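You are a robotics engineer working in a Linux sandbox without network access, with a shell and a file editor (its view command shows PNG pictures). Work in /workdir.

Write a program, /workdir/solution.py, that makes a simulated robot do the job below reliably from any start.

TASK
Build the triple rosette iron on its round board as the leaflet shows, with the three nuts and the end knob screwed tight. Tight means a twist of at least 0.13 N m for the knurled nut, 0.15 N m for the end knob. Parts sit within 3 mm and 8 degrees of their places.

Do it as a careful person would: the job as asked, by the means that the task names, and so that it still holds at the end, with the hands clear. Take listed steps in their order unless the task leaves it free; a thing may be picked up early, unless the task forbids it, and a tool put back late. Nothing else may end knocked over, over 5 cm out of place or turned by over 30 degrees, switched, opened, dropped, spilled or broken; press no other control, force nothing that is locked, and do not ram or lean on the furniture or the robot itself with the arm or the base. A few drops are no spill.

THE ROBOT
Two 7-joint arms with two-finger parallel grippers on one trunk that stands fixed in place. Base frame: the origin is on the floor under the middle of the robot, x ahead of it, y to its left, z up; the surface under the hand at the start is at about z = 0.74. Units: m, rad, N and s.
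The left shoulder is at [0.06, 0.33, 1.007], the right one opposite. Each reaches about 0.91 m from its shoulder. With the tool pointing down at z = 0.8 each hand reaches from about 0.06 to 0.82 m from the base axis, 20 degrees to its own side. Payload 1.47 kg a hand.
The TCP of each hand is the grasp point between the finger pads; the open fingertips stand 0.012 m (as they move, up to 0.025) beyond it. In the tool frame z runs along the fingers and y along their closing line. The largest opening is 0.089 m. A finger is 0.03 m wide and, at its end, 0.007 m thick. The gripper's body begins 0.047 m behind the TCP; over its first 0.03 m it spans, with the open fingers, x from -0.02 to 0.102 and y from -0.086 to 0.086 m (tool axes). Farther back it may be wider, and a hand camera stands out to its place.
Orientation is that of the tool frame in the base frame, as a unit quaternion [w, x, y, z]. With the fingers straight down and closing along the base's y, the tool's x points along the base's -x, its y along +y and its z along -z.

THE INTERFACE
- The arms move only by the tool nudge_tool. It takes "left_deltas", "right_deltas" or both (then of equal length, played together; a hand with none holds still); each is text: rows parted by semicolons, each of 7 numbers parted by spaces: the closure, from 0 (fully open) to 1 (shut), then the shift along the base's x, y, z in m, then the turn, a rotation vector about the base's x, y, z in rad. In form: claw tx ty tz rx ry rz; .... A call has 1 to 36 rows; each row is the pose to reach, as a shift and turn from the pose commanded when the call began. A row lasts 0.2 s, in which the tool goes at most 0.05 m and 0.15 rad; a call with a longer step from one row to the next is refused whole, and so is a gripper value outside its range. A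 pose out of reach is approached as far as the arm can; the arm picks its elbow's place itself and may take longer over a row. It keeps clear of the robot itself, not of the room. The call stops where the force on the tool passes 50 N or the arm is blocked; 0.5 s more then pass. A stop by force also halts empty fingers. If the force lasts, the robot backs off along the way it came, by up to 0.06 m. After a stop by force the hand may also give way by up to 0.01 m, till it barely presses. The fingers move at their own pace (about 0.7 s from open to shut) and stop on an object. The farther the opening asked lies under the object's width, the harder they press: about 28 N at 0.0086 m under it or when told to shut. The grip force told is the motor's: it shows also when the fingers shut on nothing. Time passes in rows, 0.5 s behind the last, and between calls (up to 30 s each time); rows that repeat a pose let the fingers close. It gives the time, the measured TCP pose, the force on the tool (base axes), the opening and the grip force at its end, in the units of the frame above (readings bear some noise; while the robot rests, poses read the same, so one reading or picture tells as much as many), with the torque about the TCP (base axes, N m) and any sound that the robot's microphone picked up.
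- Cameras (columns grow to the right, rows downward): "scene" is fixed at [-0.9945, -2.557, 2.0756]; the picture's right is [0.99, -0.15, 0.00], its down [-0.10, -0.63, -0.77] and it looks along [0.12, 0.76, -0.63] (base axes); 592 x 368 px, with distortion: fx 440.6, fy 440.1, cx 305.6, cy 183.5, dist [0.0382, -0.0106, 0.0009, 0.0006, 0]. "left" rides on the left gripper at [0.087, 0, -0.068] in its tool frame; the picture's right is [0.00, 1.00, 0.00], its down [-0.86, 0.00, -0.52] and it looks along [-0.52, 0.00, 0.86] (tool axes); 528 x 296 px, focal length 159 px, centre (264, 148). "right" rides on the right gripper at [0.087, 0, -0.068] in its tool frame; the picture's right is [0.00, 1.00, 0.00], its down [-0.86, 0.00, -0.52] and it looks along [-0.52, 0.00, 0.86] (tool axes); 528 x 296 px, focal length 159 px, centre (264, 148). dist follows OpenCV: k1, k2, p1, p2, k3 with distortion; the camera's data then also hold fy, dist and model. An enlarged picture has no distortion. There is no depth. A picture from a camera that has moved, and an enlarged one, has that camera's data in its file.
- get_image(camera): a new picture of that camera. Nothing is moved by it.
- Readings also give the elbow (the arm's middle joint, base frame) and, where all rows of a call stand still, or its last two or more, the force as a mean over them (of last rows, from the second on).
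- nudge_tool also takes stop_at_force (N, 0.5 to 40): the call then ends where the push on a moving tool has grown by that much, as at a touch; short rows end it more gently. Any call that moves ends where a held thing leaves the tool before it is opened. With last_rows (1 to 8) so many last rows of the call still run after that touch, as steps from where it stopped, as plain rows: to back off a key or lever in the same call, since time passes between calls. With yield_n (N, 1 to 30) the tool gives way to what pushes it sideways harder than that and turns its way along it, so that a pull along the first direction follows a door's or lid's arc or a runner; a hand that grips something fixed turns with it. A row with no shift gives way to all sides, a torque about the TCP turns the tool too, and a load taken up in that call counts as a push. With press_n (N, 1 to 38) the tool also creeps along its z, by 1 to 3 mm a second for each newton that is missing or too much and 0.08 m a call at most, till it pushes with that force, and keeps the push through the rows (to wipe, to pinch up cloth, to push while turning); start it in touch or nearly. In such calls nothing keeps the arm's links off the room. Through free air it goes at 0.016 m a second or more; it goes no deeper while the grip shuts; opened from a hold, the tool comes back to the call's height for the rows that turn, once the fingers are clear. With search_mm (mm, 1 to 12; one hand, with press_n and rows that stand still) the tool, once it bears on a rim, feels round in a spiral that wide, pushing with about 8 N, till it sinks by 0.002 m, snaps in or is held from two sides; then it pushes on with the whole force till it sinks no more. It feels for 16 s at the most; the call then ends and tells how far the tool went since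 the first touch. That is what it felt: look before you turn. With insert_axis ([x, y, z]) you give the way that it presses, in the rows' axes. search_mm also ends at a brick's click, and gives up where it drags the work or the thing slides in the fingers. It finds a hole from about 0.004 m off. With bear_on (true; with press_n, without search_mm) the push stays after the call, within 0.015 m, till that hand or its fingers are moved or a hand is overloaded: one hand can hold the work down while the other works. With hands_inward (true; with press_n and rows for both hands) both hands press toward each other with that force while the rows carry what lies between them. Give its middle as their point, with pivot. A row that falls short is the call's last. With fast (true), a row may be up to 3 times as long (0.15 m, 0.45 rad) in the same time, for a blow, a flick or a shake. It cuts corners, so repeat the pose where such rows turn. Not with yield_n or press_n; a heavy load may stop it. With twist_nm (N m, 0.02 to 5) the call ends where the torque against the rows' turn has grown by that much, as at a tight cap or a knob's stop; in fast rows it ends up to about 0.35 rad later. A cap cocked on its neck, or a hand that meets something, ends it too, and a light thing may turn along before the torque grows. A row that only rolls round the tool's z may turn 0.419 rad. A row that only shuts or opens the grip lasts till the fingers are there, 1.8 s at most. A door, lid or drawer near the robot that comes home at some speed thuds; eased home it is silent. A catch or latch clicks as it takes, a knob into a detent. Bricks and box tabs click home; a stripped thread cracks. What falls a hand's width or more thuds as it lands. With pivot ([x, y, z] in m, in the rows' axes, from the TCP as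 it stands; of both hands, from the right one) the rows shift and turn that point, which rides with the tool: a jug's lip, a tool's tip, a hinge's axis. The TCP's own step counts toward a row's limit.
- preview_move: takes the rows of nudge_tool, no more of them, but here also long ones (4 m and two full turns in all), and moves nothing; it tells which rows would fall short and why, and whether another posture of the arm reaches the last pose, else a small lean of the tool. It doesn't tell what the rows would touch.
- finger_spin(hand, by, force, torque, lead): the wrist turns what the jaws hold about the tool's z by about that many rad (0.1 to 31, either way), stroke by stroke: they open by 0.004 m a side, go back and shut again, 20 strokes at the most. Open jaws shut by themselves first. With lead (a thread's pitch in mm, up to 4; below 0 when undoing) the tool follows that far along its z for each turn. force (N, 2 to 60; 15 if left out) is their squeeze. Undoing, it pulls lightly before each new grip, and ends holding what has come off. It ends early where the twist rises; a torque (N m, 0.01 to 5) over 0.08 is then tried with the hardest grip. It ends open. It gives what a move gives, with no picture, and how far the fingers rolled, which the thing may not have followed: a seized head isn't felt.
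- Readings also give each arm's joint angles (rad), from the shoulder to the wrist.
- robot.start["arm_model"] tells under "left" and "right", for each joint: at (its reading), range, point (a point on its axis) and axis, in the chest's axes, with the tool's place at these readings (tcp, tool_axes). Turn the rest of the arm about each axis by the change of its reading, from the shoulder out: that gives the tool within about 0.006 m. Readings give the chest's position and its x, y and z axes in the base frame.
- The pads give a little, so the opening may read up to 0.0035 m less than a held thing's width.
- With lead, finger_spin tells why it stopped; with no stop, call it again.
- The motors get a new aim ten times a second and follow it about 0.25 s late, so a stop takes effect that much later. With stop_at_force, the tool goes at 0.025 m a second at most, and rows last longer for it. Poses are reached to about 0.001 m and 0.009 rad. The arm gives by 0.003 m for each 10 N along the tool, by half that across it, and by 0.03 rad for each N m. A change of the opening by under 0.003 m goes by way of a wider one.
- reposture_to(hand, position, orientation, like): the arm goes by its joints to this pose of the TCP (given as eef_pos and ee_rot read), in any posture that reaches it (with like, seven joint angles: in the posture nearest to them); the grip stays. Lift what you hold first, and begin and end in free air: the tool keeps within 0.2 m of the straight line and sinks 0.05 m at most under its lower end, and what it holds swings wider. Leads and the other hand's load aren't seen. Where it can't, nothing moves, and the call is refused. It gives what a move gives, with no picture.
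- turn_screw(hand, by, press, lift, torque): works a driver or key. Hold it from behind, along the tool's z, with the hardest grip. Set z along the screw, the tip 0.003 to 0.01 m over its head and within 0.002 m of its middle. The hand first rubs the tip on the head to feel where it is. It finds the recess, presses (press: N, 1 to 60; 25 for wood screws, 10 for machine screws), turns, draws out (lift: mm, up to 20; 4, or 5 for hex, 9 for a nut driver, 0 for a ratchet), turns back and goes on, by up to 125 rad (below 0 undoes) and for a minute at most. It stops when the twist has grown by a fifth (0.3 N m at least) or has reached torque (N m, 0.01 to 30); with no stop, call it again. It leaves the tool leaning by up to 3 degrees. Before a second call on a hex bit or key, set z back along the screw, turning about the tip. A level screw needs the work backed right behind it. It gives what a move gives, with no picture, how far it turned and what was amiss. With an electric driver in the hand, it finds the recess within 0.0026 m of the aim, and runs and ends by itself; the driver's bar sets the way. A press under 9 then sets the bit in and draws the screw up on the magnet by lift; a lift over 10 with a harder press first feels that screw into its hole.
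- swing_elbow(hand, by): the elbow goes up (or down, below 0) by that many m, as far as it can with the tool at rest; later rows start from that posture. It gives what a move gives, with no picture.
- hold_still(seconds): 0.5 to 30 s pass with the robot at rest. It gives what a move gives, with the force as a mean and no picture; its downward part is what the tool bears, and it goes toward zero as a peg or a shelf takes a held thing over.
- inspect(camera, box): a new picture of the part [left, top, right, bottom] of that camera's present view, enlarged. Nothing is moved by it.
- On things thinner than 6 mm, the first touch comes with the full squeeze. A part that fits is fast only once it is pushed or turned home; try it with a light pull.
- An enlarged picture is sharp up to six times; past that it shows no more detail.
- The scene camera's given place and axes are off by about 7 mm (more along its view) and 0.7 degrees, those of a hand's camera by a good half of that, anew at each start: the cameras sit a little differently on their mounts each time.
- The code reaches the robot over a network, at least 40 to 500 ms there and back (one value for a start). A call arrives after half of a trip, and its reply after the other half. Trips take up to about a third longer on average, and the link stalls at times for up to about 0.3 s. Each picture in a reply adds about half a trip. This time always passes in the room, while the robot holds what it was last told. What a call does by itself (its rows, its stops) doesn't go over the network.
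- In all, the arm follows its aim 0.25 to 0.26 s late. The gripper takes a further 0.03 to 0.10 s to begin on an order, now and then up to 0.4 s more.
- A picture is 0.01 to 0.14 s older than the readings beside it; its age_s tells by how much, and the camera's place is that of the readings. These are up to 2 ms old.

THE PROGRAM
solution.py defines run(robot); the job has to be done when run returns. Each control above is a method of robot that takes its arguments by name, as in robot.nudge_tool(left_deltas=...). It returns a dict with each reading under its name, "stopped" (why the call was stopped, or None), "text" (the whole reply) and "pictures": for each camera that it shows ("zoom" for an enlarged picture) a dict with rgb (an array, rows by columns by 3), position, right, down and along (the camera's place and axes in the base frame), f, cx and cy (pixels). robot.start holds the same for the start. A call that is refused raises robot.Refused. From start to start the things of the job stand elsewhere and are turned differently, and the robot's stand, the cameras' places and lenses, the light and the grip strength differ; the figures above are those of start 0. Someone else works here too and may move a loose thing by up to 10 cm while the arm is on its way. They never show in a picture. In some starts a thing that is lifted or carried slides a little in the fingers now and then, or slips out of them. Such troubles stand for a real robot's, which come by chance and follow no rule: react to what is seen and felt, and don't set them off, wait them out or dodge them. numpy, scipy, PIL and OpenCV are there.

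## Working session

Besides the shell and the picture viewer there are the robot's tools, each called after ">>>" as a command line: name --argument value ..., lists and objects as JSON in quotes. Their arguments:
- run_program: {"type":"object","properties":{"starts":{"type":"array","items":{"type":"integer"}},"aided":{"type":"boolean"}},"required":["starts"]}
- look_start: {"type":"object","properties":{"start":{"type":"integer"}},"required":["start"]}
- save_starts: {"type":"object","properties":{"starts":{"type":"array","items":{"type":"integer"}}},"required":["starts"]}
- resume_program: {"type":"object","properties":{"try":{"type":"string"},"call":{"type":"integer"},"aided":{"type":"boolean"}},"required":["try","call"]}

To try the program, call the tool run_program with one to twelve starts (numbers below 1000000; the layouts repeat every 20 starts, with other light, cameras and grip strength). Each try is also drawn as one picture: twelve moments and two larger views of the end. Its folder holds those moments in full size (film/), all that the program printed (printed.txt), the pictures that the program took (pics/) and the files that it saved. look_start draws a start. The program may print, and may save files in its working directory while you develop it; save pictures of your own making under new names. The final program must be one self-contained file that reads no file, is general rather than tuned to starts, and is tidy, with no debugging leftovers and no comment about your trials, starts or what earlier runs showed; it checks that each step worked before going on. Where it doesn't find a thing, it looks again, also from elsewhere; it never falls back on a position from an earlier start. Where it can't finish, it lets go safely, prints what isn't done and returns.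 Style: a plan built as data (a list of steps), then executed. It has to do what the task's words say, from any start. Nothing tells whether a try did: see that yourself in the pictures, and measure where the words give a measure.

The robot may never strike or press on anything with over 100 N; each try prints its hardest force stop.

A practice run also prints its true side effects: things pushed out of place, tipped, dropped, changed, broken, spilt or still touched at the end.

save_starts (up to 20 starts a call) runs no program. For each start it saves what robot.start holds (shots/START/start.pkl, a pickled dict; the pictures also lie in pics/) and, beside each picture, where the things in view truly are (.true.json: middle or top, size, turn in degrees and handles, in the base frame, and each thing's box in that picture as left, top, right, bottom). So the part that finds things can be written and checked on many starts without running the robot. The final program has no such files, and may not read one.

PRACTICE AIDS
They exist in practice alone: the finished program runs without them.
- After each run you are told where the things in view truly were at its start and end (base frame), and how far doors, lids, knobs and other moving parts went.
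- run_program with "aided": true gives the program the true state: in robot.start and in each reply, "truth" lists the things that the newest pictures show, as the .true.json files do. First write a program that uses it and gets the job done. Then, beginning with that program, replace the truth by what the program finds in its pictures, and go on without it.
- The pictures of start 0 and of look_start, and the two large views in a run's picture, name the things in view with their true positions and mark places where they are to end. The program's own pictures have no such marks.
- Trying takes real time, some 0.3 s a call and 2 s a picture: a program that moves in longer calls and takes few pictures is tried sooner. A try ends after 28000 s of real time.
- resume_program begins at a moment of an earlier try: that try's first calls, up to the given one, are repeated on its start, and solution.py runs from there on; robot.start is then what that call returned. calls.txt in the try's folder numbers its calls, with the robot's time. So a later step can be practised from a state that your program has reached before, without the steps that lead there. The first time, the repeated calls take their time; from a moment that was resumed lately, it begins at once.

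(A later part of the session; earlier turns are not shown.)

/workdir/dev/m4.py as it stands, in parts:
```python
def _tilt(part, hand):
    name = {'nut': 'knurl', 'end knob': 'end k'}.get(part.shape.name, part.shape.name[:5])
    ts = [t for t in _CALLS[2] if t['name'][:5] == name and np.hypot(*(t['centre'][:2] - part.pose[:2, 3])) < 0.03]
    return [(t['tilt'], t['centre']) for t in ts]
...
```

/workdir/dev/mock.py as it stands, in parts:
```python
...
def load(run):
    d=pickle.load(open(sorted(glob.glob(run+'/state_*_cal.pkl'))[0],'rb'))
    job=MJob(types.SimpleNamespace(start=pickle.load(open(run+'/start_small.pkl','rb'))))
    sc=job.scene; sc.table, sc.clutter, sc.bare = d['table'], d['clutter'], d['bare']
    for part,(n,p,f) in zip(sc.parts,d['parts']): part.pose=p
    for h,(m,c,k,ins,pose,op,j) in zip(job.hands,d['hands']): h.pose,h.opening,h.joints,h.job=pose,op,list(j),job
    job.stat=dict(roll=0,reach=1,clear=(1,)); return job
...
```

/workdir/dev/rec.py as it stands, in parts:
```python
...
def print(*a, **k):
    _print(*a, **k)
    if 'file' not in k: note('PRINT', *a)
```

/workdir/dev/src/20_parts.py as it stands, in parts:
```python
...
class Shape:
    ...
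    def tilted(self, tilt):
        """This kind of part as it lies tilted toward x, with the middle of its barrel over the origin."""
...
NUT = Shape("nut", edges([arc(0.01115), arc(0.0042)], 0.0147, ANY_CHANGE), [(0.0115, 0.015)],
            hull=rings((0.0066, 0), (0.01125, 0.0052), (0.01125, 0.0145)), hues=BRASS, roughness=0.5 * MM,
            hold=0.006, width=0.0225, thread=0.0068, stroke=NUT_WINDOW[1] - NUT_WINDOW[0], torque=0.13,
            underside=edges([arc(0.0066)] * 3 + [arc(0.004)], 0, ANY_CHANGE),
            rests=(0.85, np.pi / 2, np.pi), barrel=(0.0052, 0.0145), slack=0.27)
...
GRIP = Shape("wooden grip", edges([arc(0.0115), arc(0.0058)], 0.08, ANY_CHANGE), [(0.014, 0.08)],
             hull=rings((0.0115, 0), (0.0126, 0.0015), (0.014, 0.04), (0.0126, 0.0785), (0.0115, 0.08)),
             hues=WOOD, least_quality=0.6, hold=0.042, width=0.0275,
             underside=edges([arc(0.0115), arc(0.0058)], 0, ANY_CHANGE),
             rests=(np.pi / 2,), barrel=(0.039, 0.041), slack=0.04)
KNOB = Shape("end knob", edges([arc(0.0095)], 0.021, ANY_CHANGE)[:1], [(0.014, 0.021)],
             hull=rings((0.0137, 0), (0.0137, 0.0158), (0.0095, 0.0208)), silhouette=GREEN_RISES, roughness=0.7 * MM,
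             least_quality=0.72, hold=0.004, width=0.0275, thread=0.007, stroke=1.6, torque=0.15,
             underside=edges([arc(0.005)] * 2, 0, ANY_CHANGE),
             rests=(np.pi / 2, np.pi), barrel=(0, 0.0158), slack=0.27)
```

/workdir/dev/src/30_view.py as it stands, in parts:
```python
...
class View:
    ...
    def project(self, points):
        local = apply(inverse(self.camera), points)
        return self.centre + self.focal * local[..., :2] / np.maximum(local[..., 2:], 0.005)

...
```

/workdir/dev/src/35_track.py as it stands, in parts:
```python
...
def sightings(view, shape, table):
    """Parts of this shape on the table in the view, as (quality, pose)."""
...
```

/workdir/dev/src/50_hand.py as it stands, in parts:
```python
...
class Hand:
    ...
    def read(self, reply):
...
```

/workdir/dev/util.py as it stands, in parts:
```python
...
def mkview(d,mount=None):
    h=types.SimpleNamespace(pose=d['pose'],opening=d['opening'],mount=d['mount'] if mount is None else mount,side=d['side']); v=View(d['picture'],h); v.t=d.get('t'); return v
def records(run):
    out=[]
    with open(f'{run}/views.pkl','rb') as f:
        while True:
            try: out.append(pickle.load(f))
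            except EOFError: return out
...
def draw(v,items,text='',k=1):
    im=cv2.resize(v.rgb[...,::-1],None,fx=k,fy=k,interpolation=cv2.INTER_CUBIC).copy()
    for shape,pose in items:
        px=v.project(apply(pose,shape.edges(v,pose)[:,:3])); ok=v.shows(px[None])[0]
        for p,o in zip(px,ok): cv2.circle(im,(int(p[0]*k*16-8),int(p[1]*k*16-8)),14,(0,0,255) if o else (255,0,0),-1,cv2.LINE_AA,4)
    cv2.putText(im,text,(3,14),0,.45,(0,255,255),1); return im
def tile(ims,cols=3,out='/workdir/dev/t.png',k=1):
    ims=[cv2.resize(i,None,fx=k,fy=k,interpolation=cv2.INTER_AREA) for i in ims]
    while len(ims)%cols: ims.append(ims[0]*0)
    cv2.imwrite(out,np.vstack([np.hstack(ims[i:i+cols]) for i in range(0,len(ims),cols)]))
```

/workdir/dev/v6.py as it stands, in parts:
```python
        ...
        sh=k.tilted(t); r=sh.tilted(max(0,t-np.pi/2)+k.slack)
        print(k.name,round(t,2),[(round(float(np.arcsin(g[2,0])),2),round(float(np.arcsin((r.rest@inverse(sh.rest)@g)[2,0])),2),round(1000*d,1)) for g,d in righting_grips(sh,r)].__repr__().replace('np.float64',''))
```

```bash
cd /workdir/runs; for r in 027_*; do echo "== $r"; grep -E "TROUBLE|LOST|CASE|CHECK|GAVEUP|\] grasp" $r/log.txt | sed -e 's/wooden //; s/end knob/knob/g; s/ [0-9]*s\]//; s/^\[//; s/np.float64//g; s/stopped in row/row/' | cut -c1-120 | awk '/ grasp /{printf "(%s %s %s %s) ", $1, substr($4,1,1), substr($5,1,4), $6; next} {print}' | head -44; done
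```

```text
== 027_start160
50 CASE nut (1.3, 2.87)
(50 r 3.14 -0.2) 72 CHECK nut 90 [(90, [0.451, -0.124, 0.751])]
(72 r 0.46 0.75) 73 TROUBLE knock the right hand falls short
(73 r 0.46 -0.55) 95 CHECK nut 0 [(0, [0.48, -0.153, 0.747])]
95 CASE nut (0.85,)
(95 r -2.3 -0.02) 108 TROUBLE knock the nut is not where it was
117 CHECK nut 0 [(0, [0.454, 0.068, 0.747])]
117 CASE knob (1.3, 2.87)
(117 r -2.8 -0.2) 138 CHECK knob 0 [(90, [0.475, -0.268, 0.753])]
(138 r -3.1 -0.55) 149 TROUBLE knock the right hand was stopped on its way: row 3 (right hand): the arm was blocked; the commanded pose is 
151 TROUBLE restore: the right hand was stopped on its way: row 3 (right hand): the arm was blocked (hand on something o
153 TROUBLE restore: the right hand was stopped on its way: row 6 (right hand): the arm was blocked; the commanded pose 
156 TROUBLE restore: the right hand was stopped on its way: row 4 (right hand): the arm was blocked (hand on something o
158 TROUBLE restore: the right hand falls short
160 TROUBLE restore: the right hand falls short
162 TROUBLE restore: the right hand was stopped on its way: row 8 (right hand): the force on the tool changed by as much
164 TROUBLE restore: the right hand falls short
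164 GAVEUP it went wrong too often
== 027_start163
50 CASE nut (1.3, 2.87)
(50 l 2.61 -0.2) 70 CHECK nut 90 [(90, [0.449, 0.093, 0.751])]
(70 r -2.9 -0.2) 93 CHECK nut 180 [(180, [0.451, 0.09, 0.747])]
(93 l -2.8 -0.2) 115 CHECK nut 90 [(90, [0.443, 0.09, 0.751])]
(115 r -2.9 -0.2) 118 TROUBLE restore: the right hand falls short
(118 l -2.9 -0.2) 144 CHECK nut 0 [(0, [0.449, 0.061, 0.747])]
144 CASE nut (0.85,)
(144 r 2.09 -0.28) 146 TROUBLE knock the right hand falls short
146 CASE knob (1.3, 2.87)
(146 r 3.14 0.75) 170 CHECK knob 90 [(90, [0.573, -0.183, 0.753])]
170 TROUBLE knock knock: no way
(170 r 2.50 -0.43) 191 CHECK knob 0 [(0, [0.421, -0.181, 0.75])]
191 CASE grip (1.5,)
(191 r -2.8 -0.4) 212 CHECK grip 90 [(88, [0.416, -0.452, 0.753])]
(212 r -1.1 -0.43) 363 GAVEUP the grip is nowhere to be found
== 027_start166
50 CASE nut (1.3, 2.87)
(50 l 2.61 -0.2) 70 CHECK nut 90 [(90, [0.419, 0.089, 0.751])]
(70 l 2.53 -0.2) 94 CHECK nut 180 [(180, [0.421, 0.089, 0.747])]
(94 l 2.87 -0.2) 114 CHECK nut 90 [(90, [0.417, 0.098, 0.751])]
(114 l 2.56 -0.2) 135 CHECK nut 0 [(0, [0.418, 0.092, 0.747])]
135 CASE nut (0.85,)
(135 r -2.3 -0.02) 160 CHECK nut 90 [(49, [0.663, -0.118, 0.75])]
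(160 r 0.94 -0.2) 186 CHECK nut 0 [(0, [0.423, 0.305, 0.747])]
186 CASE knob (1.3, 2.87)
(186 r -2.8 -0.2) 210 CHECK knob 90 [(90, [0.508, -0.274, 0.753])]
(210 r -2.2 -0.2) 234 CHECK knob 180 [(180, [0.507, -0.273, 0.75])]
(234 r -0.5 -0.2) 255 CHECK knob 90 [(90, [0.508, -0.275, 0.753])]
(255 r -2.2 -0.2) 276 CHECK knob 0 [(0, [0.509, -0.27, 0.75])]
276 CASE grip (1.5,)
(276 r -2.6 -0.4) 296 TROUBLE knock the right hand falls short
306 CHECK grip 90 [(88, [0.419, -0.184, 0.753])]
(306 r -0.4 -0.43) 386 TROUBLE restore: the right hand falls short
454 TROUBLE restore: the right hand falls short
522 TROUBLE restore: the right hand falls short
590 TROUBLE restore: the right hand falls short
658 TROUBLE restore: the right hand falls short
726 TROUBLE restore: the right hand falls short
794 TROUBLE restore: the right hand falls short
794 GAVEUP it went wrong too often
== 027_start171
50 CASE nut (1.3, 2.87)
(50 l 2.87 -0.2) 73 CHECK nut 90 [(90, [0.597, 0.15, 0.751])]
(73 l 1.99 -0.2) 93 CHECK nut 180 [(180, [0.604, 0.154, 0.747])]
(93 l 1.83 -0.2) 117 CHECK nut 90 [(90, [0.596, 0.156, 0.751])]
(117 l 1.99 -0.2) 137 CHECK nut 0 [(0, [0.598, 0.153, 0.747])]
137 CASE nut (0.85,)
(137 r 3.14 -0.02) 164 CHECK nut 49 [(49, [0.51, 0.212, 0.75])]
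(164 l -2.4 0.03) 188 CHECK nut 0 [(0, [0.516, 0.209, 0.747])]
188 CASE knob (1.3, 2.87)
(188 r -2.0 -0.55) 211 CHECK knob 90 [(90, [0.324, -0.026, 0.753])]
(211 l 1.53 -0.2) 221 TROUBLE knock the knob is not where it was
230 CHECK knob 90 [(90, [0.325, -0.025, 0.753])]
(230 l 0.38 -0.2) 255 CHECK knob 0 [(0, [0.33, -0.06, 0.75])]
255 CASE grip (1.5,)
(255 r -2.6 -0.4) 279 CHECK grip 90 [(92, [0.687, -0.362, 0.753])]
(279 r 3.06 0.98) 339 TROUBLE restore: the left hand falls short
386 TROUBLE restore: the left hand falls short
433 TROUBLE restore: the left hand falls short
480 TROUBLE restore: the left hand falls short
527 TROUBLE restore: the left hand falls short
574 TROUBLE restore: the left hand falls short
621 TROUBLE restore: the left hand falls short
621 GAVEUP it went wrong too often
```

```bash
cd /workdir/runs; cat > ../dev/tx.py <<'E'
import sys,re
t=open(sys.argv[1]+'/texts.txt').read(); side=sys.argv[2]
C={int(m.split()[0]):m for m in re.split(r'^#',t,flags=re.M)[1:]}
for a in sys.argv[3:]:
    lo,hi=(a.split('-')*2)[:2]
    for i in range(int(lo),int(hi)+1):
        m=C[i]
        if side+'_eef_pos' not in m or (side+'_deltas' not in m and 'reposture' not in m): continue
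        g=lambda k:re.search(side+'_'+k+r': (\[.*?\])',m).group(1)
        extra=[l for l in m.split('\n')[1:] if 'reach' in l or 'blocked' in l or 'limit' in l]
        print(i,g('eef_pos'),g('joint angles'),g('elbow'),' '.join(extra)[:330])
E
python ../dev/tx.py 027_start160 right 60-73 138-151; python ../dev/tx.py 027_start163 right 116-118 145-146; python ../dev/tx.py 027_start166 right 286-296 384-386;python ../dev/tx.py 027_start171 left 336-339; python - <<'E'
import pickle
m=pickle.load(open('/workdir/shots/4/start.pkl','rb'))['arm_model']['right']; print(m)
E
```

```text
60 [0.4894, -0.2946, 0.7687] [0.225, 0.347, -0.147, 2.201, 0.084, 0.796, 0.012] [0.2074, -0.3027, 1.2635] 
62 [0.4356, -0.1283, 0.7882] [1.365, 1.068, -0.763, 2.796, 0.049, -1.491, 0.784] [0.1535, -0.0671, 1.1123] 
63 [0.4345, -0.1278, 0.7649] [1.34, 1.157, -0.7, 2.745, 0.112, -1.517, 0.808] [0.1561, -0.06, 1.0875] 
64 [0.4345, -0.1278, 0.7649] [1.342, 1.157, -0.7, 2.745, 0.112, -1.517, 0.808] [0.1561, -0.06, 1.0875] 
66 [0.4361, -0.1274, 0.9609] [2.45, 0.466, -2.114, 3.0, -0.44, -0.838, 0.599] [0.0054, -0.2281, 1.2809] 
67 [0.4552, -0.1169, 0.9798] [1.644, 0.686, -1.689, 1.918, -2.197, -1.115, 2.372] [0.0998, -0.1446, 1.2357] 
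68 [0.4552, -0.1169, 0.9798] [1.646, 0.686, -1.689, 1.918, -2.197, -1.115, 2.372] [0.0998, -0.1446, 1.2357] 
70 [0.4398, -0.1278, 0.8354] [1.414, 0.84, -1.351, 2.016, -2.077, -1.023, 2.265] [0.1473, -0.112, 1.1932] 
71 [0.4398, -0.1278, 0.8355] [1.414, 0.841, -1.351, 2.014, -2.077, -1.023, 2.265] [0.1473, -0.112, 1.1932] 
73 [0.4571, -0.1208, 0.8319] [0.232, 1.185, 0.267, 0.843, -3.047, -1.651, 0.579] [0.3383, -0.2503, 1.0735] right hand out of reach, approached as far as the arm can: row 20 (row 20: joint 5, 6 at its end (1 is at the shoulder); short by 0.002 m and 0.14 rad)
139 [0.4808, -0.2699, 0.8228] [-0.332, 0.538, 0.513, 1.819, -0.161, 1.401, 0.267] [0.244, -0.3656, 1.2344] 
140 [0.4808, -0.2699, 0.8228] [-0.332, 0.538, 0.513, 1.819, -0.161, 1.401, 0.267] [0.244, -0.3656, 1.2344] 
142 [0.4755, -0.2681, 0.7935] [-0.326, 0.572, 0.499, 1.859, -0.171, 1.325, 0.269] [0.2563, -0.3735, 1.2278] 
144 [0.4714, -0.2688, 0.7944] [-0.332, 0.559, 0.503, 1.878, -0.168, 1.319, 0.267] [0.2515, -0.3654, 1.2301] 
145 [0.4708, -0.2682, 0.7737] [-0.319, 0.599, 0.487, 1.885, -0.183, 1.276, 0.274] [0.2631, -0.3676, 1.2247] 
146 [0.4709, -0.268, 0.7739] [-0.318, 0.599, 0.489, 1.885, -0.187, 1.278, 0.269] [0.2608, -0.3711, 1.2235] 
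148 [0.4678, -0.2714, 1.0034] [1.382, 1.768, -0.951, 2.559, 1.393, -1.546, 1.342] [0.152, -0.0599, 0.9214] 
149 [0.4663, -0.272, 0.9634] [1.4, 1.859, -0.86, 2.457, 1.515, -1.518, 1.281] [0.1491, -0.0671, 0.8917] stopped in row 3 (right hand): the arm was blocked; the commanded pose is now the measured one
150 [0.4668, -0.271, 1.0019] [1.428, 1.815, -0.944, 2.56, 1.428, -1.482, 1.339] [0.1385, -0.0634, 0.9052] 
151 [0.4561, -0.2729, 0.9776] [1.403, 1.845, -0.871, 2.505, 1.52, -1.536, 1.3] [0.144, -0.0674, 0.893] stopped in row 3 (right hand): the arm was blocked (hand on something outside); the commanded pose is now the measured one
117 [0.3788, -0.1567, 0.953] [-1.553, -0.276, 1.792, 1.983, -2.731, -1.068, -1.145] [0.1111, -0.2385, 1.2839] 
118 [0.4413, 0.0542, 0.8533] [-2.311, -1.288, 2.478, 0.445, -2.388, -1.637, -2.438] [0.2854, -0.1363, 1.0478] right hand out of reach, approached as far as the arm can: row 14 (row 14: joint 6 at its end (1 is at the shoulder); short by 0.008 m and 0.052 rad)
146 [0.3701, -0.6224, 0.9486] [-3.061, -1.077, 1.552, 1.557, -2.232, -1.602, 1.618] [0.3222, -0.3624, 1.1464] right hand out of reach, approached as far as the arm can: row 12 (row 12: joint 1 at its end (1 is at the shoulder); short by 0.005 m and 0.035 rad)
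286 [0.4693, -0.1296, 0.8543] [-2.382, -1.101, 2.409, 1.0, -2.618, -1.618, 2.763] [0.2858, -0.1628, 1.1047] 
287 [0.4703, -0.1297, 0.7945] [-2.374, -1.203, 2.388, 1.018, -2.546, -1.532, 2.738] [0.2904, -0.1558, 1.0746] 
288 [0.4704, -0.1297, 0.7946] [-2.374, -1.203, 2.388, 1.018, -2.546, -1.532, 2.738] [0.2904, -0.1558, 1.0746] 
290 [0.437, -0.1533, 0.8146] [-2.426, -0.953, 2.559, 1.351, -2.658, -1.4, -0.178] [0.2811, -0.178, 1.1389] 
291 [0.4078, -0.1745, 0.7873] [-0.927, -1.393, 1.901, 2.311, -2.676, -0.347, -1.803] [-0.0745, -0.0674, 1.0427] 
292 [0.4084, -0.1754, 0.7647] [-0.944, -1.44, 1.953, 2.286, -2.634, -0.333, -1.782] [-0.0726, -0.0626, 1.0287] 
293 [0.4082, -0.1745, 0.7647] [-0.942, -1.442, 1.951, 2.283, -2.632, -0.337, -1.782] [-0.0717, -0.0633, 1.0266] 
295 [0.4073, -0.1754, 0.9599] [-0.805, -1.244, 1.344, 2.353, -2.697, -0.552, -2.295] [-0.0909, -0.0957, 1.1121] 
296 [0.425, -0.1755, 0.9807] [-0.403, -0.168, 0.77, 2.103, -3.054, -0.728, -3.063] [0.0625, -0.2913, 1.2996] right hand out of reach, approached as far as the arm can: row 9 (row 9: joint 5, 7 at its end (1 is at the shoulder); short by 0.003 m and 0.122 rad)
386 [0.5216, -0.6014, 1.0716] [-3.061, -0.86, 1.625, 1.127, 1.075, 2.128, -2.611] [0.2873, -0.3625, 1.1978] right hand out of reach, approached as far as the arm can: row 3 (row 3: joint 1 at its end (1 is at the shoulder); short by 0.027 m and 0.0 rad)
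336 [0.5204, 0.2716, 1.071] [-0.599, 0.759, 1.234, 1.082, 2.747, -1.569, 1.995] [0.2651, 0.4109, 1.2092] 
339 [0.5171, 0.3883, 1.0709] [-0.602, 0.693, 0.707, 0.93, 3.067, -1.656, 1.545] [0.2604, 0.4265, 1.2059] left hand out of reach, approached as far as the arm can: row 5 (row 5: joint 5, 6 at its end (1 is at the shoulder); short by 0.023 m and 0.0 rad)
{'at': [0.74037, -0.12846, -0.24278, 2.1211, -0.03386, 1.14546, -2.62812], 'range': [[-3.05433, 3.05433], [-2.02458, 2.05949], [-3.05433, 3.05433], [-0.05236, 3.15905], [-3.05433, 3.05433], [-1.65806, 3.10669], [-3.05433, 3.05433]], 'point': [[0.06, -0.33, 0.0], [0.06, -0.33, 0.0], [0.0323, -0.3553, 0.2906], [0.0781, -0.3305, 0.2971], [0.379, -0.1639, 0.2263], [0.379, -0.1639, 0.2263], [0.4452, -0.1265, 0.1293]], 'axis': [[0.0, 0.0, 1.0], [-0.6746, 0.7382, 0.0], [-0.0945, -0.0864, 0.9918], [-0.4788, 0.8774, 0.0308], [0.7934, 0.4475, -0.4127], [-0.4913, 0.871, -0.0001], [0.0, -0.0001, -1.0]], 'slides': [False, False, False, False, False, False, False], 'tcp': [0.4452, -0.1265, -0.0205], 'tool_axes': [[-1.0, 0.0, 0.0], [0.0, 1.0, -0.0001], [0.0, -0.0001, -1.0]]}
```

```bash
cd /workdir/dev; cat > jr.py <<'E'
import sys,re,glob,numpy as np
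np.set_printoptions(suppress=True,precision=2,linewidth=200)
for run in sorted(sum((glob.glob('../runs/'+a) for a in sys.argv[1:]),[])):
    t=open(run+'/texts.txt').read(); out=[]
    J=np.array([eval(a) for a in re.findall(r'_joint angles: (\[.*?\])',t)]); E=np.array([eval(a) for a in re.findall(r'_elbow: (\[.*?\])',t)])
    print(run[-12:],'max|q1,q3,q5,q7|',np.abs(J[:,[0,2,4,6]]).max(0),'q2',J[:,1].min(),J[:,1].max(),'q4',J[:,3].max(),'q6',J[:,5].min(),'elbow z',E[:,2].min(),'oor',t.count('out of reach'))
E
python jr.py '024*' '026*'
```

```text
024_start120 max|q1,q3,q5,q7| [2.23 2.51 1.31 2.53] q2 -0.995 1.26 q4 2.574 q6 0.267 elbow z 1.1352 oor 0
024_start121 max|q1,q3,q5,q7| [1.7  1.75 1.17 2.61] q2 -1.052 1.169 q4 2.553 q6 0.267 elbow z 1.0767 oor 0
024_start122 max|q1,q3,q5,q7| [1.35 0.95 0.82 2.65] q2 -1.0 0.857 q4 2.731 q6 -0.159 elbow z 1.1677 oor 0
024_start123 max|q1,q3,q5,q7| [2.33 2.7  2.18 2.86] q2 -1.04 1.773 q4 2.655 q6 0.438 elbow z 0.9617 oor 0
024_start124 max|q1,q3,q5,q7| [2.55 2.81 1.26 2.61] q2 -0.993 1.112 q4 2.74 q6 0.065 elbow z 1.127 oor 0
024_start125 max|q1,q3,q5,q7| [3.06 1.87 1.42 2.79] q2 -1.08 1.08 q4 2.571 q6 0.38 elbow z 1.0982 oor 0
024_start127 max|q1,q3,q5,q7| [2.72 2.17 1.67 2.5 ] q2 -1.213 0.787 q4 2.915 q6 0.36 elbow z 1.0932 oor 0
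024_start128 max|q1,q3,q5,q7| [2.27 2.67 1.12 2.63] q2 -1.035 1.222 q4 2.915 q6 -0.316 elbow z 1.0935 oor 0
024_start130 max|q1,q3,q5,q7| [2.62 2.86 2.12 2.43] q2 -0.997 1.079 q4 2.634 q6 0.093 elbow z 1.1113 oor 0
024_start132 max|q1,q3,q5,q7| [1.62 2.04 1.8  2.67] q2 -1.236 0.77 q4 2.852 q6 0.23 elbow z 1.1004 oor 0
026_start126 max|q1,q3,q5,q7| [1.53 1.08 0.65 2.78] q2 -0.969 1.033 q4 2.44 q6 0.159 elbow z 1.1116 oor 0
026_start129 max|q1,q3,q5,q7| [2.77 2.85 1.07 2.5 ] q2 -1.4 1.096 q4 2.52 q6 0.419 elbow z 1.0977 oor 0
026_start131 max|q1,q3,q5,q7| [1.38 1.44 1.11 2.56] q2 -1.033 0.709 q4 2.892 q6 0.298 elbow z 1.1924 oor 0
026_start133 max|q1,q3,q5,q7| [1.15 0.96 2.65 2.67] q2 -0.918 0.778 q4 2.805 q6 -0.065 elbow z 1.1827 oor 0
026_start134 max|q1,q3,q5,q7| [1.86 1.16 0.69 2.89] q2 -1.239 0.965 q4 2.82 q6 -0.119 elbow z 1.127 oor 0
026_start135 max|q1,q3,q5,q7| [1.09 0.69 0.73 2.51] q2 -0.965 1.127 q4 2.833 q6 0.002 elbow z 1.0894 oor 0
026_start136 max|q1,q3,q5,q7| [1.07 0.77 1.25 2.72] q2 -0.93 0.97 q4 2.67 q6 0.091 elbow z 1.1305 oor 0
026_start137 max|q1,q3,q5,q7| [1.42 0.95 0.87 2.58] q2 -0.883 1.103 q4 2.642 q6 0.099 elbow z 1.0943 oor 0
026_start138 max|q1,q3,q5,q7| [1.2  0.97 1.33 2.78] q2 -0.759 1.18 q4 2.585 q6 0.08 elbow z 1.0855 oor 0
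026_start139 max|q1,q3,q5,q7| [1.4  1.18 1.74 2.81] q2 -0.897 1.133 q4 2.801 q6 0.063 elbow z 1.1037 oor 0
```

```bash
cd /workdir/dev; cat > v7.py <<'E'
from util import *
import re
ims=[]
def show(run,idx,kind,name,mark=True):
    R=records('../runs/'+run)
    for i in idx:
        v=mkview(R[i]); t=[t for t in R[i]['truth'] if t['name'].startswith(name)]
        t=min(t,key=lambda t:np.linalg.norm(v.project(np.array(t['centre']))-(264,148))); c=np.array(t['centre']); res=[]
        for w in [kind]+[kind.tilted(a) for a in kind.rests]:
            s=[(q,p) for q,p in sightings(v,w,0.74) if np.hypot(*(p[:2,3]-c[:2]))<0.03]
            res.append((s[0][0],w,s[0][1]) if s else (0,w,None))
        q,w,p=max(res,key=lambda a:a[0]); txt=f'{run[-3:]} {i} t{t["tilt"]} '+' '.join('%2d'%(100*a[0]) for a in res); print(txt)
        ims.append(draw(v,[(w,p)] if q else [],txt))
def last(run,call):
    L=[l for l in open(f'../runs/{run}/log.txt') if 'found again' in l and l.startswith(f'[{call} ')]; return int(L[0].split()[4])
k=[int(l.split()[3]) for l in open('../runs/027_start163/log.txt') if ' measure ' in l][-1]
show('027_start163',range(k+1,k+7),GRIP,'wooden')
show('027_start160',[last('027_start160',138)],KNOB,'end k'); show('027_start166',[last('027_start166',160)],NUT,'knurl')
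show('027_start166',[last('027_start166',c) for c in (210,234,255,276)],KNOB,'end k')
tile(ims,3,k=0.8)
E
python v7.py
```

```text
163 64 t0 92  0
163 65 t0  0  0
163 66 t0  0  0
163 67 t0  0  0
163 68 t0 90  0
163 69 t0  0  0
160 44 t90 71 87 40
166 50 t49 58 94 97 50
166 60 t90 59 97  0
166 65 t180 66 72 79
166 70 t90 62 83 45
166 75 t0 95 62 53
```

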